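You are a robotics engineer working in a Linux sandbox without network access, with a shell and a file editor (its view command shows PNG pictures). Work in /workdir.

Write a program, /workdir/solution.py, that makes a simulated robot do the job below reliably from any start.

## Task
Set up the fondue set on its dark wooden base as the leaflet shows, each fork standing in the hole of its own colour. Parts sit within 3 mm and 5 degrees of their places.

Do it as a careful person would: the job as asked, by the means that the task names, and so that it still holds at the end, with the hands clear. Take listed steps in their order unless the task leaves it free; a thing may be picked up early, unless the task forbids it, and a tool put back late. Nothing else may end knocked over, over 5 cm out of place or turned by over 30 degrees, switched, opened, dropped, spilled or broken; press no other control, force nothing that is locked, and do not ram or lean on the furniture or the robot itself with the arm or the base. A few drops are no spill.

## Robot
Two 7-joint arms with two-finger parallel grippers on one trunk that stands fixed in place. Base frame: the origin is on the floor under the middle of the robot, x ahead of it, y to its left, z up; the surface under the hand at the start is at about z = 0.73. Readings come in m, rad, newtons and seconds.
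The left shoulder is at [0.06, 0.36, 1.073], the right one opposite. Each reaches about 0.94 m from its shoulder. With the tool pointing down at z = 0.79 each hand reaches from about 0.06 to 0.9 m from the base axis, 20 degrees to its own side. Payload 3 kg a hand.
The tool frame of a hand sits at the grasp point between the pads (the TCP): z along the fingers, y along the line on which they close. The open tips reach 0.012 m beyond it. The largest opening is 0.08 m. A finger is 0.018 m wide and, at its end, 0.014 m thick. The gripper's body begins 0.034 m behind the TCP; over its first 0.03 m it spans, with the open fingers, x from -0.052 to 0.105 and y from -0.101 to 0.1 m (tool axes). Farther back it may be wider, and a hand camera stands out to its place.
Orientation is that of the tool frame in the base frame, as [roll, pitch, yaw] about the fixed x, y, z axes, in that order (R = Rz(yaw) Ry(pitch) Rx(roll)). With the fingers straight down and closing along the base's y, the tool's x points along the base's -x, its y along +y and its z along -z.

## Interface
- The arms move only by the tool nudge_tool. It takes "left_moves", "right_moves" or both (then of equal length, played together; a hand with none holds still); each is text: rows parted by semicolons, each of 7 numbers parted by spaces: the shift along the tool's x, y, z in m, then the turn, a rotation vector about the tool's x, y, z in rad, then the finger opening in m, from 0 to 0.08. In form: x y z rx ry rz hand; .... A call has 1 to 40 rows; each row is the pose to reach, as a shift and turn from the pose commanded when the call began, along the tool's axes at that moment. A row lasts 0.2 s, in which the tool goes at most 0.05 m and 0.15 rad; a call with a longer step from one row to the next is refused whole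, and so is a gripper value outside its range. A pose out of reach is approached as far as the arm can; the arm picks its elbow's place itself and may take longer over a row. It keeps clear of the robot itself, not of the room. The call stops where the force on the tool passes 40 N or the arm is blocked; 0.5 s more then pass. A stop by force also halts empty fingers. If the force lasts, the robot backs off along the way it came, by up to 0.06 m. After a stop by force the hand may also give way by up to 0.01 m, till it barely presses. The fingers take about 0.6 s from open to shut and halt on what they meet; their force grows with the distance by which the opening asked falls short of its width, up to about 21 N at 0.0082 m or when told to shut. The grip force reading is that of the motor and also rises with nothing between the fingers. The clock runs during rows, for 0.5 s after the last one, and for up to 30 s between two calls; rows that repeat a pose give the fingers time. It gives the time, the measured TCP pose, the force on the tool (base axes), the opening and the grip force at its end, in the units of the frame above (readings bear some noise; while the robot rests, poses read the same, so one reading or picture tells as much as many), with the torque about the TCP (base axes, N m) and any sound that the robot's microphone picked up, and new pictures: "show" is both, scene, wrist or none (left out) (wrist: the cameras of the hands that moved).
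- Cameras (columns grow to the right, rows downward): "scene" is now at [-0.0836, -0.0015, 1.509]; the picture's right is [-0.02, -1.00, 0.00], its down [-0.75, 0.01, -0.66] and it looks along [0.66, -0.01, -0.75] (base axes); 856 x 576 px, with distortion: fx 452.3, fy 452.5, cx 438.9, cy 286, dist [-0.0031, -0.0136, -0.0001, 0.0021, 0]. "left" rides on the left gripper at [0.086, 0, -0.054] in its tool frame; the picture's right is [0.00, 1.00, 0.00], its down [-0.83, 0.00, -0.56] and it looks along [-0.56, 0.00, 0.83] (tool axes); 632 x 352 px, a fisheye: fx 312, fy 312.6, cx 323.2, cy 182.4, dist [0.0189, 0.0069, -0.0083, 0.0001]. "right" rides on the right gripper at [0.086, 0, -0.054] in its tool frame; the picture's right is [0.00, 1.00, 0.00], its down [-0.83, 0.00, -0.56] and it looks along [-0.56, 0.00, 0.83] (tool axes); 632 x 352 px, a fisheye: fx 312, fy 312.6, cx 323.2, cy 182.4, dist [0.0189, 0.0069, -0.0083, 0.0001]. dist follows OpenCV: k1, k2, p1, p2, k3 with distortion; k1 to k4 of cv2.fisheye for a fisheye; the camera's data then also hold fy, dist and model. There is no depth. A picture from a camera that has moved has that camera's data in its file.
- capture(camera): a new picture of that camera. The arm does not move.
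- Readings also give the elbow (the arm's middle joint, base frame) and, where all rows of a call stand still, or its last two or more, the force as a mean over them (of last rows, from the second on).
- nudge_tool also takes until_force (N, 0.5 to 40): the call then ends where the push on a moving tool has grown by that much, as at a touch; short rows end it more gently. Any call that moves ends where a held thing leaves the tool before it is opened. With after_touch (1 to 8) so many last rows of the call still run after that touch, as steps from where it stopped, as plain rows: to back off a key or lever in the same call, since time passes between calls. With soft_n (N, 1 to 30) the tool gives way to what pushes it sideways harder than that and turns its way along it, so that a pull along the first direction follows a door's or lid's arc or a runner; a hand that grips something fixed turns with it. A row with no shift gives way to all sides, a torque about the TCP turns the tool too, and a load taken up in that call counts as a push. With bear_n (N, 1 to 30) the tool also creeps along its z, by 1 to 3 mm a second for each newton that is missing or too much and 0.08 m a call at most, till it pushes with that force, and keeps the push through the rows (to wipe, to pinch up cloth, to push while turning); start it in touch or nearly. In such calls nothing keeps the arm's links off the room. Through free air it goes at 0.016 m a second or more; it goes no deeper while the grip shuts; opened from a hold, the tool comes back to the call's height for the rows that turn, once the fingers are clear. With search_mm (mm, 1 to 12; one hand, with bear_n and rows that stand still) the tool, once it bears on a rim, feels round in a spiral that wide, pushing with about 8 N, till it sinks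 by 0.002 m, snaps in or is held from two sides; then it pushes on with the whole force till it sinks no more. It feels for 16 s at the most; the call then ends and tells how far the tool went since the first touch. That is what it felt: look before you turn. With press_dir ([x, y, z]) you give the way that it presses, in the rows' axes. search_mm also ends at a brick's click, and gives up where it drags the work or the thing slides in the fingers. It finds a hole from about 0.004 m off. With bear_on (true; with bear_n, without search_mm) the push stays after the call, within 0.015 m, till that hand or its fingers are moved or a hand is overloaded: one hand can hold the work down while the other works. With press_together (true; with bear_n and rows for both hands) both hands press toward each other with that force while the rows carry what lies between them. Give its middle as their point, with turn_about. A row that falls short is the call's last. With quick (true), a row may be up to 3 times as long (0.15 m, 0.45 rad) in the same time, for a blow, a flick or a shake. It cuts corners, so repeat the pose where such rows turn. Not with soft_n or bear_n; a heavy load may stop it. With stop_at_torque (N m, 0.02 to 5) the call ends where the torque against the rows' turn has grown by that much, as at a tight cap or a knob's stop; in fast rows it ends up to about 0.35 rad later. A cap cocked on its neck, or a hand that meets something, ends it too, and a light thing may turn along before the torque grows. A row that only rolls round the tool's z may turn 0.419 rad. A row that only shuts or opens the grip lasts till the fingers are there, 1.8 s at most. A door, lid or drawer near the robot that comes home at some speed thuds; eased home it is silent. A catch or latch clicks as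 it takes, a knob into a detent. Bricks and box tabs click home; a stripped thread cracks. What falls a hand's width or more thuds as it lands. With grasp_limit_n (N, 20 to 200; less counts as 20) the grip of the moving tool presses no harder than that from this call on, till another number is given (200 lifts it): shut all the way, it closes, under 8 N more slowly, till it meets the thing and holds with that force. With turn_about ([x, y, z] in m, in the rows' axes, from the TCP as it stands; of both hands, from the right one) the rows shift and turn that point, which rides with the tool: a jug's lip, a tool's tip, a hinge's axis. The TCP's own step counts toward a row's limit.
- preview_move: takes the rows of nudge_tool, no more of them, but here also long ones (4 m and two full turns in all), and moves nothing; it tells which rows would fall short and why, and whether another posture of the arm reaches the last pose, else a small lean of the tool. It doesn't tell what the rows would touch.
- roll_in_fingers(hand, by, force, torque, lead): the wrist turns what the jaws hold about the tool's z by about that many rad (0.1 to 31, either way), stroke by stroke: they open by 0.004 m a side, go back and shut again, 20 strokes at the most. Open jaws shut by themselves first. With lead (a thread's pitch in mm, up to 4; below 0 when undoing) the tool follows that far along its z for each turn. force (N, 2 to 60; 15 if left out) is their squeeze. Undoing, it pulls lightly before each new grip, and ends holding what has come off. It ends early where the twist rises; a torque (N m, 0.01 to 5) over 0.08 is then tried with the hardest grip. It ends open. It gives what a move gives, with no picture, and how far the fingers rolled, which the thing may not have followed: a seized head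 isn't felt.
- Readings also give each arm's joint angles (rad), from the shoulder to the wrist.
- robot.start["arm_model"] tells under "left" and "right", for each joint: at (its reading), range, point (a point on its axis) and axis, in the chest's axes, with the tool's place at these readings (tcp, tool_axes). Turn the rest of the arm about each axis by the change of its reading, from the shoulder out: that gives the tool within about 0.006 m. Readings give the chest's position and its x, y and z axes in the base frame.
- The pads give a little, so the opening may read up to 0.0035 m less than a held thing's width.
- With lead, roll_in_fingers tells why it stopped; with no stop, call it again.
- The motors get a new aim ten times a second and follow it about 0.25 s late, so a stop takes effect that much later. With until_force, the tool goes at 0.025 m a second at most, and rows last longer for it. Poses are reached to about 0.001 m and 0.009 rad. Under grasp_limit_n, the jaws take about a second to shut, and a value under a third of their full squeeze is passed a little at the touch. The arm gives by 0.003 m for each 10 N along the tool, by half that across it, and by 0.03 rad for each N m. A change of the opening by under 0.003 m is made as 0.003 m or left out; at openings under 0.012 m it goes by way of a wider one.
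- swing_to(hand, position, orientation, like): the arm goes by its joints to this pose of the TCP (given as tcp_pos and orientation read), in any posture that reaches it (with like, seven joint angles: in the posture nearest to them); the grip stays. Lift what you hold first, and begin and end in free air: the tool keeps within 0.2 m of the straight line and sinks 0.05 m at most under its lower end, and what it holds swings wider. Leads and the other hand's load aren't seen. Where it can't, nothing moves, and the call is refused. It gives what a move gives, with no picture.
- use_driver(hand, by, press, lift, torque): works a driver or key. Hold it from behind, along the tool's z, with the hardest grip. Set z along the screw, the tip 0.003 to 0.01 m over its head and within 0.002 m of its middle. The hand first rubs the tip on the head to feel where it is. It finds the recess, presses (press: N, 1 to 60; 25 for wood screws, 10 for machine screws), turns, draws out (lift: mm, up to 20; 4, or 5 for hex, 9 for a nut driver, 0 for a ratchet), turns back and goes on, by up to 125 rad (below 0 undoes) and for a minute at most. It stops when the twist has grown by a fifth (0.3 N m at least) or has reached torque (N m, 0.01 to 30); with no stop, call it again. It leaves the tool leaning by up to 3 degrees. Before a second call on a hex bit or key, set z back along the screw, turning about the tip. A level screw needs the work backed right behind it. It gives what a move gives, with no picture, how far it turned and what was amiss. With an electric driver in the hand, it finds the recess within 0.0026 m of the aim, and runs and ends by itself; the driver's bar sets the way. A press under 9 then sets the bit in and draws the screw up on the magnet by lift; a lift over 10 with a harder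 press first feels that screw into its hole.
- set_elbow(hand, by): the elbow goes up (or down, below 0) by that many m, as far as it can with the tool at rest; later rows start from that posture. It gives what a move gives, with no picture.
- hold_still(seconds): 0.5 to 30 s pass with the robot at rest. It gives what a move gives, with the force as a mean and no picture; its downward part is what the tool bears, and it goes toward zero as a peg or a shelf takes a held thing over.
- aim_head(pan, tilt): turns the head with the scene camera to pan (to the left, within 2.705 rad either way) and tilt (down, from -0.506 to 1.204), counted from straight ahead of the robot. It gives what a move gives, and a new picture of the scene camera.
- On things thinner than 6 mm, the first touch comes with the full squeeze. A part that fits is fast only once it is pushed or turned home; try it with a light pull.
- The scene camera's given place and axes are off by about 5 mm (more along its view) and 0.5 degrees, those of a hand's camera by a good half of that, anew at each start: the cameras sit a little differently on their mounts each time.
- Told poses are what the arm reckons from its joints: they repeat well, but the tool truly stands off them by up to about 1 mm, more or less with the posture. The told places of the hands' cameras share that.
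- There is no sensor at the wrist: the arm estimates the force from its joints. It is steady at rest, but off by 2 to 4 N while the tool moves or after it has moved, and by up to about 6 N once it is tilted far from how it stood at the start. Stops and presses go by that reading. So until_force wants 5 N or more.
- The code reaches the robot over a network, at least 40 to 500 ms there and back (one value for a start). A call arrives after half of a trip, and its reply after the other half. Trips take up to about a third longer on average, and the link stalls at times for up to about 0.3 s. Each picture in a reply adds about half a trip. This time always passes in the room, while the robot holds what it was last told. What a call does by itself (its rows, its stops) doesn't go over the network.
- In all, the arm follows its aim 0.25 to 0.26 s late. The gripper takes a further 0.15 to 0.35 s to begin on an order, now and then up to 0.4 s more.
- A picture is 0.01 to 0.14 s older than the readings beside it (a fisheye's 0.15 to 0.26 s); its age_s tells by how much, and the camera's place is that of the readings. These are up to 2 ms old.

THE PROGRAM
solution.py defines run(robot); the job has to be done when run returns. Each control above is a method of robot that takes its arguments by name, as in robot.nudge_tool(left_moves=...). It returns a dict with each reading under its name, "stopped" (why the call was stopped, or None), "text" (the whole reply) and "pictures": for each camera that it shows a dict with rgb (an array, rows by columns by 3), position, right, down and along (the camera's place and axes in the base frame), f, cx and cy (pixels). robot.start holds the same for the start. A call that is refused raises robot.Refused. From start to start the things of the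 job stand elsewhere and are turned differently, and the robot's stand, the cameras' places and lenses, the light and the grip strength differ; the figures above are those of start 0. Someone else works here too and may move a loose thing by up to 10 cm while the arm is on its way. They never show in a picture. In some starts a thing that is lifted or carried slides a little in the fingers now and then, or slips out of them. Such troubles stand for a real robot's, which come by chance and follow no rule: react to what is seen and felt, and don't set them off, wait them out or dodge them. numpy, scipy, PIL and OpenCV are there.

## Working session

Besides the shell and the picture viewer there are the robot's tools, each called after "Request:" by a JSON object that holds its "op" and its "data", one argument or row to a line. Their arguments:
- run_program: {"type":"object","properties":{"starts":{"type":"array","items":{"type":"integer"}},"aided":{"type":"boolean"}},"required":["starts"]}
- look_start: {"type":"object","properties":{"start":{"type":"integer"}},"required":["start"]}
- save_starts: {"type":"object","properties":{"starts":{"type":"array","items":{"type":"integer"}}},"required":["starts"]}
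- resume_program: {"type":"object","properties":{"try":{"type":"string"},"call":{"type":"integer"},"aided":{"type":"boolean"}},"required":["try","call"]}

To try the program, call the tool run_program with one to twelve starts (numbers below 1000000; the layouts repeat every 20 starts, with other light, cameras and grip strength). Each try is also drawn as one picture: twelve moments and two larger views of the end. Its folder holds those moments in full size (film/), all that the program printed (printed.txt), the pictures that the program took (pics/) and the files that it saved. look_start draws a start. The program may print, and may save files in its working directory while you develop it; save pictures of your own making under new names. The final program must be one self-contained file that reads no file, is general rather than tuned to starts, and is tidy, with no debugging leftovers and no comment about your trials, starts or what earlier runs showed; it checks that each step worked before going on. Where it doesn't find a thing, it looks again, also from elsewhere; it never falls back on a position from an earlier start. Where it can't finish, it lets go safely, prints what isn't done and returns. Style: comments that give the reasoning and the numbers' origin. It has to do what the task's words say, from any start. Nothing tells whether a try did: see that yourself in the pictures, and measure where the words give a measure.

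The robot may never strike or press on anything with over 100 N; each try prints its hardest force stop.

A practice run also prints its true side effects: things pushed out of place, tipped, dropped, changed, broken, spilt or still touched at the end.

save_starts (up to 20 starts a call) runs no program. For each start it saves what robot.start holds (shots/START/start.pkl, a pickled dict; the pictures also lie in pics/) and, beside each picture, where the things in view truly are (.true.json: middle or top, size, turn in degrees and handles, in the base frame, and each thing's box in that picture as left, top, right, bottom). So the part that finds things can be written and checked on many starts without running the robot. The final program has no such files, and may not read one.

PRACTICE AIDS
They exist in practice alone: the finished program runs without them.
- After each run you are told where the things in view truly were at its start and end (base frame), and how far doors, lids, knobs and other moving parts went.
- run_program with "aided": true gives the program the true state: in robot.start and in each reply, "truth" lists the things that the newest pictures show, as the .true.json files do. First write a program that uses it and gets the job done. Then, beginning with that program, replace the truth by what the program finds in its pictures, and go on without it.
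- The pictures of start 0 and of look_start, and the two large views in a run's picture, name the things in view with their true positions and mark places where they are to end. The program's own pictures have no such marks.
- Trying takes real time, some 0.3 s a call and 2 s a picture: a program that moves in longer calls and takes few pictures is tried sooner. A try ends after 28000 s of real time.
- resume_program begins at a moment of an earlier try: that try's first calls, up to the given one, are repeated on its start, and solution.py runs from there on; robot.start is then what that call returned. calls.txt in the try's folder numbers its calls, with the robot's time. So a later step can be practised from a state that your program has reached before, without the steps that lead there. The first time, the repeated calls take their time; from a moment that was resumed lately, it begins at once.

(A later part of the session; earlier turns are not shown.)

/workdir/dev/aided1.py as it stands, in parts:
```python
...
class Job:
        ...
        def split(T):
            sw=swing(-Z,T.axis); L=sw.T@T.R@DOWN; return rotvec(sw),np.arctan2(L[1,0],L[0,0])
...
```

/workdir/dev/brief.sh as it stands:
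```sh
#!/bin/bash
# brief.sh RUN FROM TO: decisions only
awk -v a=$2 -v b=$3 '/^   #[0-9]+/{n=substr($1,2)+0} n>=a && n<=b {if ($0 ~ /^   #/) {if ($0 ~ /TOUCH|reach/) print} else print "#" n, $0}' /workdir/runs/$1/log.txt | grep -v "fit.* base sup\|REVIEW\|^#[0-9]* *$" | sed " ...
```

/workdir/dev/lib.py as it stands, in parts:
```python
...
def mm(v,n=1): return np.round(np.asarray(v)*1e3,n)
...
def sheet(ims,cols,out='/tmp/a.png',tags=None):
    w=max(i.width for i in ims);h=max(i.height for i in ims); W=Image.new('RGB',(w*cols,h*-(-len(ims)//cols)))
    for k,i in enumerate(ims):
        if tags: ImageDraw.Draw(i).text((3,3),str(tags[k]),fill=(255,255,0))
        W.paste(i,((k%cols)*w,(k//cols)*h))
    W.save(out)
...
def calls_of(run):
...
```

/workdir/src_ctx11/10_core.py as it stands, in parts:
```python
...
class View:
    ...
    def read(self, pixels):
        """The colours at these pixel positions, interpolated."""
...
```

Request:
{"op": "run_program", "data": {
  "starts": [107,109],
  "aided": true
}}

```text
start 107: the program ran to its end; ended at 1518 s after 380 calls; force stops 0; side effects: none; picture: runs/024_start107/film.png
truly, at the start (base frame, m): burner cup middle [0.438, -0.082, 0.753], turned 134.0 degrees; burner crown middle [0.552, -0.129, 0.751], turned -163.0 degrees; stand leg middle [0.515, -0.2, 0.786], turned 90.0 degrees; stand leg middle [0.515, -0.245, 0.786], turned 90.0 degrees; stand leg middle [0.515, -0.29, 0.786], turned 90.0 degrees; pot ring middle [0.695, -0.48, 0.751], turned 90.0 degrees; cheese pot middle [0.706, 0.232, 0.779], turned -54.0 degrees; splash collar middle [0.537, -0.4, 0.751], turned 90.0 degrees; fondue fork middle [0.525, 0.203, 0.836], turned 90.0 degrees; fondue fork middle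 [0.525, 0.077, 0.836], turned 90.0 degrees; fondue fork middle [0.525, 0.245, 0.836], turned 90.0 degrees; fondue fork middle [0.525, 0.035, 0.836], turned 90.0 degrees; fondue fork middle [0.525, 0.161, 0.836], turned 90.0 degrees; fondue fork middle [0.525, 0.119, 0.836], turned 90.0 degrees; peg middle [0.355, 0.205, 0.738], turned -175.0 degrees; peg middle [0.36, 0.15, 0.738], turned 174.0 degrees
truly, at the end (base frame, m): burner cup middle [0.517, -0.138, 0.769], turned 82.0 degrees; burner crown middle [0.553, -0.128, 0.751], turned -164.0 degrees; stand leg middle [0.706, -0.099, 0.794], turned 86.0 degrees; stand leg middle [0.706, -0.201, 0.794], turned 102.0 degrees; stand leg middle [0.619, -0.15, 0.794], turned 131.0 degrees; pot ring middle [0.678, -0.15, 0.833], turned 90.0 degrees; cheese pot middle [0.655, 0.036, 0.802], turned 13.0 degrees; splash collar middle [0.537, -0.4, 0.751], turned 90.0 degrees; fondue fork middle [0.525, 0.203, 0.836], turned 90.0 degrees; fondue fork middle [0.525, 0.077, 0.836], turned 90.0 degrees; fondue fork middle [0.525, 0.245, 0.836], turned 90.0 degrees; fondue fork middle [0.525, 0.035, 0.836], turned 90.0 degrees; fondue fork middle [0.525, 0.161, 0.836], turned 90.0 degrees; fondue fork middle [0.525, 0.119, 0.836], turned 90.0 degrees; peg tin middle [0.34, 0.06, 0.75], turned 90.0 degrees; peg middle [0.36, 0.15, 0.738], turned 174.0 degrees
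 goal, load))
           ~~~~~~~~~~^^^^^^^^^^^^^^^^^^^^^^^^^^^^^^^^^^^^^^^^^^^^^^^^^^^
  File "solution.py", line 2455, in _fo
    if _DROP[0] is None or arm.opening: return _follow(arm,route)
                                               ~~~~~~~^^^^^^^^^^^
  File "solution.py", line 708, in follow
    self.run(route + route[-1:] * 2, show=True)
    ~~~~~~~~^^^^^^^^^^^^^^^^^^^^^^^^^^^^^^^^^^^
  File "solution.py", line 689, in run
    reply = self.robot.nudge_tool(**{self.side + "_moves": ";".join(rows)}, **options)
  File "solution.py", line 2360, in call
    if s.n>=OPTS.get('cap',520): raise RuntimeError('CAP')
                                 ^^^^^^^^^^^^^^^^^^^^^^^^^
RuntimeError: CAP
 TROUBLES #24 practice drop, #32 no grip on the cup has room and reach, #37 no grip on the cup has room and reach, #59 no hand camera can get a view there, #77 the cup was not found, #79 the cup did not get to its place, #96 no hand camera can get a view there, #113 the crown was not found, #130 no hand camera can get a view there, #147 the crown was not found, #150 the crown did not get to its place, #158 practice drop, #165 the fingers met something on the way to the leg, #172 the fingers met something on the way to the leg, #179 the fingers met something on the way to the leg, #186 the fingers met something on the way to the leg, #193 the fingers met something on the way to the leg, #200 the fingers met something on the way to the leg, #223 practice drop, #247 practice drop, #279 the leg has slid too far in the fingers to be ca, #329 practice drop, #356 practice drop misfits cuinf crinf le0.2 le0.2 le0.1 ri0.3 poinf co110.4 []

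start 109: the program ran to its end; ended at 1514 s after 380 calls; force stops 0; side effects: none; picture: runs/024_start109/film.png
truly, at the start (base frame, m): burner cup middle [0.483, -0.076, 0.752], turned -36.0 degrees; burner crown middle [0.575, -0.12, 0.751], turned 90.0 degrees; stand leg middle [0.565, -0.2, 0.786], turned 90.0 degrees; stand leg middle [0.565, -0.245, 0.786], turned 90.0 degrees; stand leg middle [0.565, -0.29, 0.786], turned 90.0 degrees; pot ring middle [0.745, -0.48, 0.751], turned 90.0 degrees; cheese pot middle [0.786, 0.206, 0.779], turned -134.0 degrees; splash collar middle [0.587, -0.4, 0.751], turned 90.0 degrees; fondue fork middle [0.575, 0.203, 0.836], turned 90.0 degrees; fondue fork middle [0.575, 0.077, 0.836], turned 90.0 degrees; fondue fork middle [0.575, 0.245, 0.836], turned 90.0 degrees; fondue fork middle [0.575, 0.035, 0.836], turned 90.0 degrees; fondue fork middle [0.575, 0.161, 0.836], turned 90.0 degrees; fondue fork middle [0.575, 0.119, 0.836], turned 90.0 degrees; peg middle [0.41, 0.15, 0.738], turned 174.0 degrees; peg middle [0.405, 0.205, 0.738], turned -175.0 degrees
truly, at the end (base frame, m): burner cup middle [0.728, -0.15, 0.767], turned -98.0 degrees; burner crown middle [0.678, -0.125, 0.771], turned 76.0 degrees; stand leg middle [0.756, -0.099, 0.794], turned 95.0 degrees; stand leg middle [0.756, -0.201, 0.794], turned 7.0 degrees; stand leg middle [0.606, -0.172, 0.747], turned 156.0 degrees; pot ring middle [0.731, -0.318, 0.776], turned 82.0 degrees; cheese pot middle [0.484, 0.35, 0.77], turned 165.0 degrees; splash collar middle [0.587, -0.4, 0.751], turned 90.0 degrees; fondue fork middle [0.575, 0.203, 0.836], turned 90.0 degrees; fondue fork middle [0.575, 0.077, 0.836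], turned 90.0 degrees; fondue fork middle [0.575, 0.245, 0.836], turned 90.0 degrees; fondue fork middle [0.575, 0.035, 0.836], turned 90.0 degrees; fondue fork middle [0.575, 0.161, 0.836], turned 90.0 degrees; fondue fork middle [0.575, 0.119, 0.836], turned 90.0 degrees; peg middle [0.405, 0.205, 0.738], turned -175.0 degrees; peg middle [0.41, 0.15, 0.738], turned 174.0 degrees
 goal, load))
           ~~~~~~~~~~^^^^^^^^^^^^^^^^^^^^^^^^^^^^^^^^^^^^^^^^^^^^^^^^^^^
  File "solution.py", line 2455, in _fo
    if _DROP[0] is None or arm.opening: return _follow(arm,route)
                                               ~~~~~~~^^^^^^^^^^^
  File "solution.py", line 708, in follow
    self.run(route + route[-1:] * 2, show=True)
    ~~~~~~~~^^^^^^^^^^^^^^^^^^^^^^^^^^^^^^^^^^^
  File "solution.py", line 689, in run
    reply = self.robot.nudge_tool(**{self.side + "_moves": ";".join(rows)}, **options)
  File "solution.py", line 2360, in call
    if s.n>=OPTS.get('cap',520): raise RuntimeError('CAP')
                                 ^^^^^^^^^^^^^^^^^^^^^^^^^
RuntimeError: CAP
 TROUBLES #22 SLIP, #43 the cup does not go in, #71 practice drop, #97 no hand camera can get a view there, #112 the crown was not found, #136 no hand camera can get a view there, #152 the crown was not found, #155 the crown did not get to its place, #163 practice drop, #174 the fingers met something on the way to the leg, #224 practice drop, #249 practice drop, #285 no grip on the leg has room and reach, #291 no grip on the leg has room and reach, #298 no grip on the leg has room and reach, #304 no grip on the leg has room and reach, #311 no grip on the leg has room and reach, #317 no grip on the leg has room and reach, #321 the leg did not get to its place, #329 practice drop, #335 the right arm fell short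, #339 the right arm fell short, #343 the right arm fell short, #347 the right arm fell short, #351 the right arm fell short, #356 the right arm fell short, #360 the right arm fell short, #363 the ring did not get to its place, #374 practice drop, #380 the right arm fell short misfits cu0.3 crinf le0.2 le0.1 le27.1 ri261.5 poinf co110.1 []
```

```bash
cd /workdir; cat > dev/pics.py <<'EOF'
# pics.py RUN "[calls]" [width] [cols] : the pictures of these calls -> /tmp/a.png
import sys; exec(open('/workdir/dev/lib.py').read())
a=sys.argv; C=None; ims=[];tags=[]; w=int(a[3]) if len(a)>3 else 500
for run,calls in zip(a[1].split(','),eval(a[2]) if ',' in a[1] else [eval(a[2])]):
  C=calls_of(run)
  for c in calls:
    while not C[c][2]['pictures']: c+=1
    k,p=list(C[c][2]['pictures'].items())[0]; im=Image.fromarray(p['rgb']); im=im.rotate(180) if k!='scene' else im
    ims.append(im.resize((w,w*im.height//im.width),Image.LANCZOS)); tags.append('%s #%d'%(run[-3:],c))
sheet(ims,int(a[4]) if len(a)>4 else 3,tags=tags)
EOF
python dev/pics.py 024_start107,024_start109 "[[26,160,358],[73,251,331,376]]" 480 3; python - <<'EOF'
exec(open('/workdir/dev/lib.py').read())
for run,L in (('024_start107',[(26,'cup'),(160,'leg'),(331,'ring'),(358,'pot')]),('024_start109',[(24,'cup'),(73,'crown'),(165,'leg'),(251,'leg'),(331,'ring'),(376,'pot')])):
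    C=calls_of(run)
    for c,n in L:
        for k in range(c,min(c+8,len(C))):
            T=[t for t in C[k][2].get('truth',[]) if n in t['name'] and (n!='leg' or t['tilt']>5)]
            if T and C[k][2]['pictures']: print(run[-3:],k,[(t['name'],mm(t['centre'],0).tolist(),t['tilt']) for t in T]); break
EOF
```

```text
107 26 [('burner cup', [520.0, -141.0, 770.0], 42)]
107 331 [('pot ring', [650.0, -367.0, 751.0], 6)]
107 358 [('pot ring', [678.0, -150.0, 833.0], 0), ('cheese pot', [655.0, 36.0, 802.0], 38)]
109 24 [('burner cup', [539.0, -73.0, 757.0], 0)]
109 73 [('burner crown', [667.0, -138.0, 771.0], 0)]
109 165 [('stand leg', [366.0, -25.0, 738.0], 90)]
109 251 [('stand leg', [756.0, -99.0, 794.0], 180), ('stand leg', [599.0, -152.0, 748.0], 92)]
109 331 [('pot ring', [731.0, -318.0, 776.0], 28)]
109 376 [('pot ring', [731.0, -318.0, 776.0], 28), ('cheese pot', [484.0, 350.0, 770.0], 0)]
```

View /tmp/a.png

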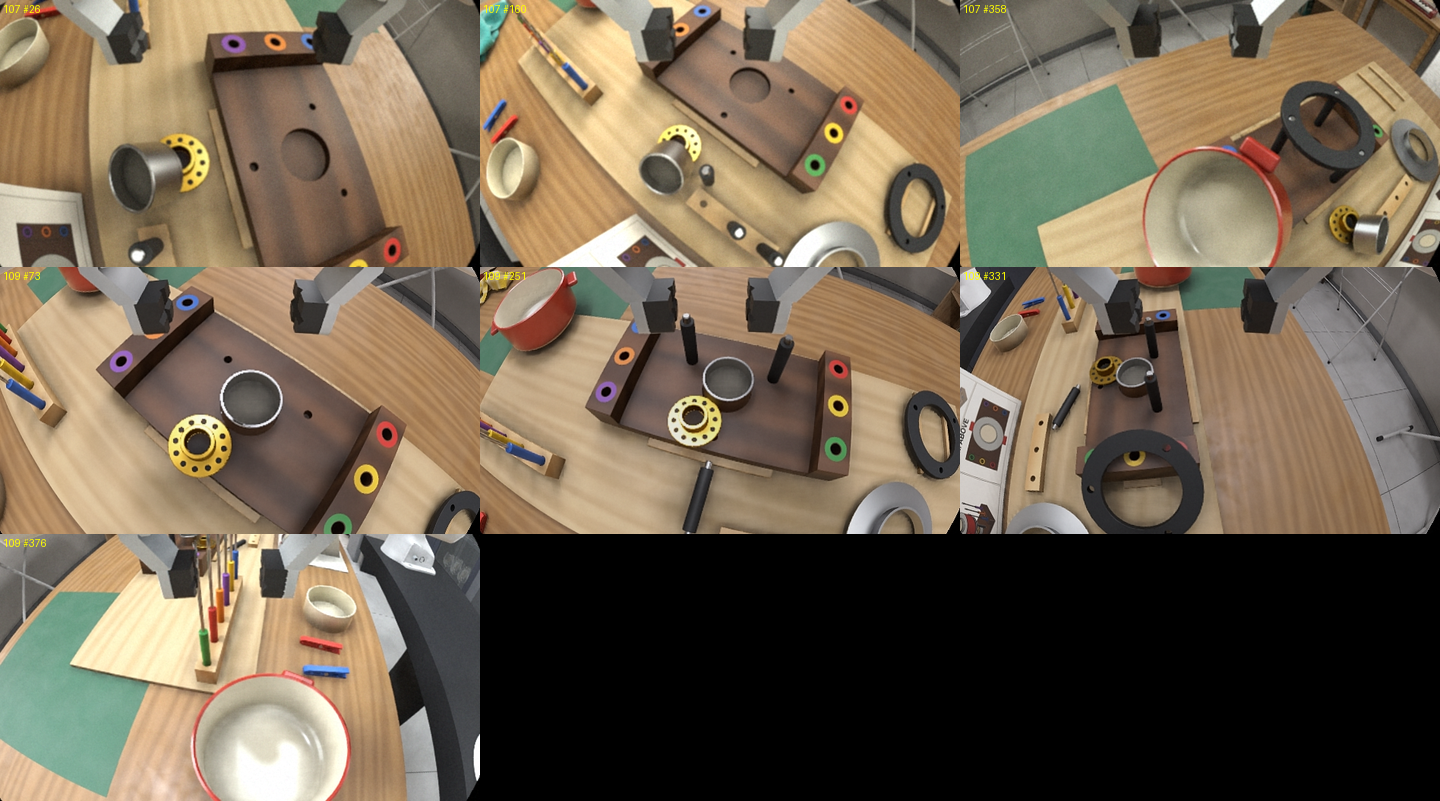

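```bash
cd /workdir && dev/brief.sh 024_start107 24 33 140 | grep -v CHECK; echo ...; dev/brief.sh 024_start107 158 173 140 | grep -v "CHECK\|CARRY"; grep -A1 "^   #16[45] " runs/024_start107/log.txt | cut -c1-150;  echo ...109;  dev/brief.sh 024_start109 30 46 140 | grep -v "CHECK\|CARRY"
```

```text
#24 PRACTICE DROP
#26 fit[20] cup sup 0.14 view 1.00 p [ 572.8 -129.8 739.5] tilt 5.0 yaw -146.4 NOSHOW |  [ 54.3 11.6 -12.5] tilt 42.0 yaw 83.0
#26 find cup False 1s
#26 cup: practice drop
#29 CARRY cup
#29 SEEK cup
#30 find cup True 1s
#30 fit[21] cup sup 0.53 view 1.00 p [ 514.5 -136.3 742.7] tilt 10.2 yaw -0.0 FOUND |  [-5.8 1.5 -9.6] tilt 42.0 yaw 83.0
#30 CONFIRM cup
#31 fit[22] cup sup 0.45 view 1.00 p [ 514.5 -137.5 742.9] tilt 11.0 yaw -0.3 |  [-6.8 0.3 -9.4] tilt 42.0 yaw 83.0
#31 plan cup right score 0.67 lean 5 grip [ 0. 0. 27.] target [ 0. 0. 10.]
#32 fit[23] cup sup 0.54 view 1.00 p [ 511.6 -124.6 752.8] tilt 34.6 yaw 1.2 |  [-7.7 6.2 -2.4] tilt 42.0 yaw 83.0
#32 plan cup right score -1.00 lean 56 grip [ 0. 0. 27.] target [ 0. 0. 10.]
#32 plan cup left score -2.56 lean 56 grip [ 0. 0. 27.] target [ 0. 0. 10.]
#32 plan cup left score -2.56 lean 56 grip [ 0. 0. 27.] target [ 0. 0. 10.]
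#32 plan cup left score -2.56 lean 56 grip [ 0. 0. 27.] target [ 0. 0. 10.]
#32 plan cup left score -2.56 lean 56 grip [ 0. 0. 27.] target [ 0. 0. 10.]
#32 cup: no grip on the cup has room and reach
...
#158 PRACTICE DROP
#160 fit[42] leg sup 0.23 view 0.98 p [ 580.5 -151. 740.2] tilt 0.1 yaw 90.0 loose NOSHOW |  [39.5 35. 1.7] tilt 0.0 yaw 87.0
#160 find leg True 5s
#160 fit[43] leg sup 0.88 view 1.00 p [ 542.2 -185.9 740. ] tilt 0.2 yaw 90.0 FOUND |  [1.1 0. 1.5] tilt 0.0 yaw 87.0
#160 leg: practice drop
#162 plan leg right score 1.00 lean 7 grip [ 0. -0. 60.] target [ 51. -29. 12.]
#164 fit[44] leg sup 0.89 view 1.00 p [ 542.5 -186.1 740. ] tilt 0.4 yaw 90.0 loose |  [ 1.2 -0.1 1.5] tilt 0.0 yaw 87.0
#164 plan leg right score 1.00 lean 7 grip [ 0. -0. 60.] target [ 51. -29. 12.]
#164 GRASP leg right score 1.00 lean 7 grip [ 0. -0. 60.] target [ 51. -29. 12.]
 #165 t716 R rows 19 {uf8} -> p [ 541.7 -186.6 810.2] F [-1. -0.7 1.2] w 38.2 TOUCH e20/-1 
#167 fit[45] leg sup 0.88 view 1.00 p [ 542.3 -186.2 740. ] tilt 0.4 yaw 90.0 loose |  [ 1. -0.3 1.5] tilt 0.0 yaw 87.0
#167 leg: the fingers met something on the way to the leg
#169 plan leg right score 1.00 lean 7 grip [ 0. -0. 60.] target [ 51. -29. 12.]
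#171 fit[46] leg sup 0.91 view 1.00 p [ 542.1 -186.3 739.5] tilt 0.5 yaw 90.0 loose |  [ 0.8 -0.3 1. ] tilt 0.0 yaw 87.0
#171 plan leg right score 1.00 lean 7 grip [ 0. 0. 60.] target [ 51. -29. 12.]
#171 GRASP leg right score 1.00 lean 7 grip [ 0. 0. 60.] target [ 51. -29. 12.]
 #172 t738 R rows 18 {uf8} -> p [ 542.8 -186.8 808.6] F [-1.1 -0.3 1. ] w 38.2 TOUCH e20/0 
   #164 t711 R rows 23 {'show': 'wrist'} -> p [ 543.5 -185.7  870.7] F [-1.2 -0.1 -1.1] w 38.2 e15/0 
      fit[44] leg sup 0.89 view 1.00 p [ 542.5 -186.1  740. ] d [ 0.6 -0.  -0.5] tilt 0.4 yaw 90.0 loose | vs truth [ 1.2 -0.1  1.5] tilt 0.0 yaw 87.0
--
   #165 t716 R rows 19 {'until_force': 8} -> p [ 541.7 -186.6  810.2] F [-1.  -0.7  1.2] w 38.2 TOUCH e20/-1 
   #166 t718 R rows 3 {} -> p [ 541.6 -186.3  810.3] F [-1.5 -0.8  0.2] w 29.9 e20/-1 
...109
#30 fit[23] cup sup 0.56 view 0.71 p [538.7 -73.4 777.8] tilt 0.9 yaw 0.0 held tcp [ 0.1 -0.6 28.2] best 0.60 [ 0.5 -0.2 0.6] |  [-1.1 -0.3 
#30 INSERT cup
#31 fit[24] cup sup 0.73 view 0.71 p [ 725.4 -153.4 791.2] tilt 1.5 yaw -59.3 held tcp [-0.3 0.5 26.7] best 0.73 [0. 0. 0.] |  [-0.8 -0.9 0.
#32 fit[26] cup sup 0.75 view 0.71 p [ 726.4 -150.2 767.9] tilt 0.3 yaw -59.6 kept tcp [-0.3 0.5 26.7] best 0.75 [-0. -0. -0.] |  [-0.5 -1.2
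#33 fit[28] cup sup 0.73 view 0.71 p [ 726.5 -150.6 763.6] tilt 0.3 yaw -59.6 kept tcp [-0.3 0.5 26.7] best 0.75 [-0. -0. -0.] |  [-0.4 -1.6
 #34 t136 R rows 16 {uf6} -> p [ 727.8 -149.9 781.3] F [ 0. -0.6 0.1] w 54.2 TOUCH e13/0 
#35 fit[30] cup sup 0.79 view 0.70 p [ 726.5 -150.6 785.1] tilt 0.2 yaw -59.6 held tcp [-0.3 0.4 26.8] best 0.79 [-0. -0. 0.] |  [-0.5 -1.5 
#36 fit[32] cup sup 0.75 view 0.70 p [ 726.7 -150.9 768.4] tilt 0.2 yaw -59.6 kept tcp [-0.3 0.4 26.8] best 0.78 [0. 0. 0.] |  [-0.3 -1.8 0.
#37 fit[34] cup sup 0.79 view 0.70 p [ 726.4 -150.5 763.1] tilt 0.2 yaw -59.6 kept tcp [-0.3 0.4 26.8] best 0.79 [-0.1 -0. 0. ] |  [-0.6 -1.
 #38 t146 R rows 15 {uf6} -> p [ 728. -150.1 784.4] F [ 0.3 -0.5 1. ] w 54.2 TOUCH e13/0 
 #40 t150 R rows 16 {uf6} -> p [ 728.2 -149.8 784.6] F [-0.3 -1.3 1. ] w 54.2 TOUCH e13/0 
 #42 t153 R rows 16 {uf6} -> p [ 726.1 -151. 782.6] F [ 1.5 -0.7 0.7] w 54.2 TOUCH e13/0 
#43 INSERT cup
#44 fit[36] cup sup 0.62 view 0.70 p [537.7 -71.4 774.3] tilt 2.4 yaw -0.2 held tcp [-0.1 -0.1 27.5] best 0.62 [-0. 0. 0.] |  [-1.1 -0.1 -0.
#45 fit[38] cup sup 0.66 view 0.70 p [538.3 -72. 757.3] tilt 1.3 yaw -0.2 kept tcp [-0.1 -0.1 27.5] best 0.67 [-0.1 -0.7 0.1] |  [-0.8 -0.4 
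#46 fit[40] cup sup 0.67 view 0.70 p [538.5 -71.9 751.9] tilt 1.3 yaw -0.2 kept tcp [-0.1 -0.1 27.5] best 0.68 [-0. -0.6 0.1] |  [-0.6 -0.3 
```

```bash
cd /workdir && python - <<'EOF'
exec(open('/workdir/dev/lib.py').read())
C=calls_of('024_start109')
for i in list(range(31,44))+list(range(58,66)):
    n,k,r=C[i]; T=[(mm(t['centre']).tolist(),t['tilt']) for t in r.get('truth',[]) if 'cup' in t['name']] if r['pictures'] else ''
    print(i,mm(r['right_tcp_pos']),np.round(r['right_orientation'],3),np.round(r['right_contact_force'],1),T,(r['stopped'] or '')[:150])
EOF
for d in runs/01[4-9]_* runs/020* runs/024*; do awk -v r=$(basename $d) '/^INSERT/{p=$2} /until_force.: 6/ && p=="cup"{s=s" "substr($0,index($0,"] F")-6,6)} END{if(s) print r,s}' $d/log.txt 2>/dev/null; done | paste - - -
```

```text
31 [ 726.  -151.7  817.6] [-3.126 -0.098 -2.737] [-0.9 -0.1 -0.8] [([726.0, -152.0, 809.0], 1)] 
32 [ 727.5 -149.1  794.7] [ 3.131 -0.101 -2.74 ] [0.8 0.  0.3] [([727.0, -149.0, 786.0], 1)] 
33 [ 727.8 -149.8  790.4] [ 3.131 -0.1   -2.74 ] [0.6 0.1 0.6] [([727.0, -149.0, 781.0], 1)] 
34 [ 727.8 -149.9  781.3] [ 3.131 -0.1   -2.74 ] [ 0.  -0.6  0.1]  stopped in row 8 (right hand): the force on the tool changed by as much as was asked; the commanded pose now lies on the row's line, as far along as t
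35 [ 727.6 -149.9  811.6] [ 3.131 -0.101 -2.74 ] [-0.3  0.1  0.8] [([727.0, -149.0, 803.0], 1)] 
36 [ 727.3 -149.7  795. ] [ 3.131 -0.1   -2.74 ] [-0.2 -0.8 -0.1] [([727.0, -149.0, 786.0], 1)] 
37 [ 727.4 -150.   789.6] [ 3.131 -0.1   -2.74 ] [ 1.  -0.3 -0.7] [([727.0, -149.0, 781.0], 1)] 
38 [ 728.  -150.1  784.4] [ 3.131 -0.1   -2.74 ] [ 0.3 -0.5  1. ]  stopped in row 6 (right hand): the force on the tool changed by as much as was asked; the commanded pose now lies on the row's line, as far along as t
39 [ 729.  -148.9  790. ] [ 3.131 -0.101 -2.74 ] [-0.1 -0.6 -0.6]  
40 [ 728.2 -149.8  784.6] [ 3.131 -0.1   -2.74 ] [-0.3 -1.3  1. ]  stopped in row 6 (right hand): the force on the tool changed by as much as was asked; the commanded pose now lies on the row's line, as far along as t
41 [ 724.9 -150.8  790. ] [ 3.131 -0.1   -2.74 ] [-0.2 -0.1 -0.1]  
42 [ 726.1 -151.   782.6] [ 3.131 -0.101 -2.74 ] [ 1.5 -0.7  0.7]  stopped in row 8 (right hand): the force on the tool changed by as much as was asked; the commanded pose now lies on the row's line, as far along as t
43 [ 724.8 -151.   812.7] [ 3.131 -0.1   -2.74 ] [ 1.  -0.3 -0.7] [([725.0, -151.0, 804.0], 1)] 
58 [ 726.4 -150.5  795.6] [ 3.134 -0.08  -2.747] [ 0.4 -0.3  0.2] [([726.0, -150.0, 787.0], 1)] 
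59 [ 726.4 -150.5  790.8] [ 3.134 -0.08  -2.747] [-0.5 -0.3  1. ] [([726.0, -150.0, 782.0], 1)] 
60 [ 727.5 -150.6  775.5] [ 3.134 -0.08  -2.747] [ 0.1 -0.1  0.6]  stopped in row 15 (right hand): the force on the tool changed by as much as was asked; the commanded pose now lies on the row's line, as far along as 
61 [ 726.4 -150.7  776.3] [ 3.134 -0.08  -2.747] [-0.9  0.1  0.1]  
62 [ 726.4 -150.8  776.2] [ 3.134 -0.08  -2.747] [-0.8 -0.2  1. ]  
63 [ 727.  -150.5  846.3] [ 3.134 -0.08  -2.747] [ 0.  -0.7  1. ] [([726.0, -150.0, 767.0], 0)] 
64 [ 727.  -150.5  846.2] [ 3.134 -0.08  -2.747] [-0.2 -0.6  0.9]  
65 [ 572.1 -121.7  837.6] [-3.14  -0.124 -2.494] [0.4 0.  0.5] [([726.0, -150.0, 767.0], 0)] 
014_start1   781.5  776.5	014_start19   776.6	014_start4   778.3
014_start8   778.5	016_start1   775.5	016_start19   785.   777.1
016_start4   778. 	018_start106   783.1  777.3	018_start110   776.2
018_start112   781.9  776.8	019_start115   774.3	019_start116   777.8
020_start105   776.8	024_start109   781.3  784.4  784.6  782.6  766.1  775.5	
```

```bash
cd /workdir && dev/brief.sh 024_start109 163 176 130 | grep -v "CHECK\|CARRY"; echo ...; dev/brief.sh 024_start109 249 286 130 | grep -v "CHECK\|CARRY\|held tcp\|kept tcp" ; echo ...; dev/brief.sh 024_start109 331 335 130 | grep -v "CHECK\|CARRY";  grep -o "out of reach.\{0,260\}" runs/024_start109/log.txt | sed -n '1p;$p'; grep "^   #\(36[5-9]\|37[0-4]\)\|GRASP pot" runs/024_start109/log.txt | cut -c1-100
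```

```text
#163 PRACTICE DROP
#165 fit[64] leg sup 0.24 view 0.93 p [ 650.6 -152.9 739.8] tilt 0.1 yaw 90.0 loose NOSHOW |  [85.7 92.1 -2.7] tilt 0.0 yaw 90.0
#165 find leg True 5s
#165 fit[65] leg sup 0.72 view 1.00 p [349.4 -65.4 738.1] tilt 90.1 yaw 156.4 FOUND |  [ 0.8 -0.6 -0. ] tilt 90.0 yaw -22.0
#165 leg: practice drop
#167 CONFIRM leg
#168 fit[66] leg sup 0.99 view 1.00 p [350.2 -65.6 735.3] tilt 89.5 yaw 158.3 loose |  [ 0.2 -0.2 -2.3] tilt 90.0 yaw -22.0
#169 fit[67] leg sup 0.64 view 1.00 p [348.9 -65.6 737.1] tilt 90.1 yaw 157.9 LOCATE True first 0.78 dihedral 48 |  [-0.8 -0.2 -1.
#169 plan leg right score 0.33 lean 30 LAY grip [-0. 9. 28.] target [268. 10. 7.]
#173 fit[68] leg sup 0.81 view 1.00 p [349.2 -65.1 738.2] tilt 90.1 yaw 157.8 loose |  [-0.4 0.2 0.2] tilt 90.0 yaw -22.0
#173 plan leg right score 0.33 lean 30 LAY grip [-0. 9. 28.] target [268. 10. 7.]
#173 GRASP leg right score 0.33 lean 30 LAY grip [-0. 9. 28.] target [268. 10. 7.]
 #174 t648 R rows 20 {uf8} -> p [361.2 -38.5 756.3] F [1.3 1. 3.8] w 30.0 TOUCH e97/-17 
#175 fit[69] leg sup 0.84 view 1.00 p [349. -65. 738.4] tilt 90.2 yaw 157.8 loose |  [-0.6 0.2 0.3] tilt 90.0 yaw -22.0
#175 leg: the fingers met something on the way to the leg
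...
#249 PRACTICE DROP
#251 fit[113] leg sup 0.25 view 1.00 p [ 670.3 -154.5 750.9] tilt 0.6 yaw 97.4 NOSHOW |  [71.7 -2.7 46.4] tilt 92.0 yaw 89.0
#251 find leg True 4s
#251 fit[114] leg sup 0.97 view 0.82 p [ 554. -152.7 747.3] tilt 90.0 yaw 89.7 FOUND |  [-1.5 -0.9 -0.7] tilt 92.0 yaw 89.0
#251 leg: practice drop
#254 fit[116] leg sup 0.97 view 1.00 p [ 755.7 -100.2 750.5] tilt 0.7 yaw -22.6 |  [-0.8 -1.3 -0. ] tilt 180.0 yaw 95.0
#254 fit[118] leg sup 0.99 view 1.00 p [ 755.8 -202.6 750.5] tilt 0.7 yaw -37.6 |  [-0.7 -1.5 -0. ] tilt 0.0 yaw 7.0
#254 CONFIRM leg
#255 fit[119] leg sup 1.00 view 1.00 p [ 555.1 -151.5 744.6] tilt 90.1 yaw 90.7 loose |  [-0.4 1.1 -3.4] tilt 92.0 yaw 89.0
#256 fit[120] leg sup 0.91 view 1.00 p [ 554.3 -152.9 746.9] tilt 88.7 yaw 89.7 LOCATE True first 0.80 dihedral 43 |  [-1.2 -1.1 -
#256 plan leg left score 0.67 lean 1 HANDOVER grip [ 0. -6. 28.] target [182. 207. 291.]
#260 fit[121] leg sup 0.84 view 1.00 p [ 555. -151.1 746. ] tilt 88.6 yaw 89.6 loose |  [-0.5 0.6 -0.9] tilt 92.0 yaw 89.0
#260 plan leg left score 0.67 lean 1 HANDOVER grip [ 0. -6. 28.] target [182. 207. 291.]
#260 GRASP leg left score 0.67 lean 1 HANDOVER grip [ 0. -6. 28.] target [182. 207. 291.]
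#262 way_out [0. 0. 3.]
#263 HAND_OVER 
#266 fit[124] leg sup 0.75 view 0.89 p [ 518.4 28.9 1027.7] tilt 44.0 yaw 179.7 loose |  [-0.8 -1.3 -0. ] tilt 45.0 yaw -171.0
#267 fit[125] leg sup 0.78 view 0.88 p [ 518.1 28.6 1028.2] tilt 43.8 yaw 179.7 loose |  [-1.1 -1.5 0.6] tilt 45.0 yaw -171.0
#267 GRASP leg right score 1.00 lean 44 grip [ 0. 0. 60.] target [ 0. 59. 12.]
#272 INSERT leg
 #277 t992 R rows 5 {uf8, pic} -> p [ 669. -150.7 829.7] F [ 1.1 -0.4 1.9] w 14.9 TOUCH e64/-8 
 #280 t1002 R rows 14 {uf6} -> p [ 670.1 -150.1 821.7] F [0.8 0.2 1.1] w 14.9 TOUCH e61/-8 
#283 fit[136] leg sup 0.29 view 1.00 p [ 669.7 -149.9 750.6] tilt 0.5 yaw -75.0 NOSHOW |  [63.3 22.2 47.1] tilt 90.0 yaw 156.0
#283 find leg True 4s
#283 fit[137] leg sup 0.97 view 1.00 p [ 588.1 -212.1 743.9] tilt 89.8 yaw 156.6 FOUND |  [-0.7 -0.2 -3. ] tilt 90.0 yaw 156.0
#283 => leg off [-21.4 61.8 -50. ] tilt 89.8 yaw 66.6 misfit 27.45
#283 CONFIRM leg
#284 fit[138] leg sup 0.97 view 1.00 p [ 587.8 -212.6 745.2] tilt 90.7 yaw 155.8 loose |  [-0.3 -0.9 -2.4] tilt 90.0 yaw 156.0
#285 fit[139] leg sup 0.89 view 1.00 p [ 587.8 -212.2 745.5] tilt 90.1 yaw 156.1 LOCATE True first 0.82 dihedral 40 |  [-0.6 -0.4 
#285 plan leg left score -2.92 lean 90 grip [-0. -0. 60.] target [ 0. 59. 12.]
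#285 plan leg left score -2.92 lean 90 grip [-0. -0. 60.] target [ 0. 59. 12.]
#285 plan leg left score -2.92 lean 90 grip [-0. -0. 60.] target [ 0. 59. 12.]
#285 plan leg left score -2.92 lean 90 grip [-0. -0. 60.] target [ 0. 59. 12.]
#285 leg: no grip on the leg has room and reach
...
#331 fit[181] ring sup 0.33 view 0.46 p [ 729.8 -311.1 738.8] tilt 2.8 yaw -34.8 marks 0.19/33 NOSHOW |  [ -1. 6.8 -32.7] tilt 28.
#331 find ring True 2s
#331 fit[182] ring sup 0.58 view 1.00 p [118.8 334.3 733.7] tilt 14.9 yaw -2.5 FOUND marks 1.00/60 |  [-613.2 652.8 -38. ] tilt 28
#331 ring: practice drop
#334 fit[184] leg sup 0.97 view 1.00 p [755.5 -99.7 750.5] tilt 0.6 yaw -22.6 |  [-0.9 -0.8 -0.1] tilt 180.0 yaw 95.0
#334 fit[186] leg sup 0.98 view 1.00 p [ 755.6 -202.1 750.4] tilt 0.6 yaw -37.6 |  [-0.8 -0.9 -0.1] tilt 0.0 yaw 7.0
#334 fit[187] leg sup 1.00 view 0.38 p [ 587.6 -213. 746.4] tilt 90.1 yaw 156.4 loose |  [-1. -1.1 -0.7] tilt 90.0 yaw 156.0
#334 plan ring right score 1.00 lean 12 grip [57. 15. 9.] target [-14. 18. 89.]
#335 ring: the right arm fell short
   #365 t1440 L rows 25 {'show': 'wrist'} -> p [802.4 275.1 872.9] F [1.1 0.6 1.5] w 30.0 e40/-3 
   #366 t1453 L rows 9 {'show': 'wrist'} -> p [704.8 226.9 973.7] F [0.2 0.  2.2] w 30.0 e32/-2 
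   #367 t1465 L rows 5 {'show': 'wrist'} -> p [733.1 219.4 931.5] F [0.1 0.1 2.3] w 30.0 e35/-2 
   #368 t1469 L rows 7 {'show': 'wrist'} -> p [802.8 275.7 875.7] F [ 1.1 -0.2  2.7] w 30.0 e40/-3 
   GRASP pot left score 1.00 merit 0.99 lean 15 grip [63. 37. 66.] target [339. 426.  93.]
   #369 t1473 L rows 18 {'until_force': 8} -> p [803.4 276.6 804.8] F [0.  0.7 3.9] w 30.0 e38/-3 
   #370 t1475 L rows 3 {} -> p [803.7 276.1 805.3] F [ 3.6 -1.6  2. ] w 4.8 e38/-3 
   #371 t1477 L rows 7 {'show': 'wrist'} -> p [803.5 276.3 841.2] F [ 0.9  0.8 -3.5] w 4.8 e38/-3 
   #372 t1481 L rows 13 {} -> p [566.6 362.2 883.7] F [-0.2  0.8 -3. ] w 4.8 e44/-2 
   #373 t1483 L rows 6 {} -> p [527.6 334.9 890.1] F [1.3 0.2 2.9] w 18.7 e25/0 
   #374 t1485 L rows 3 {} -> p [527.6 334.9 890. ] F [1.5 0.1 2.9] w 0.0 e25/0 
```

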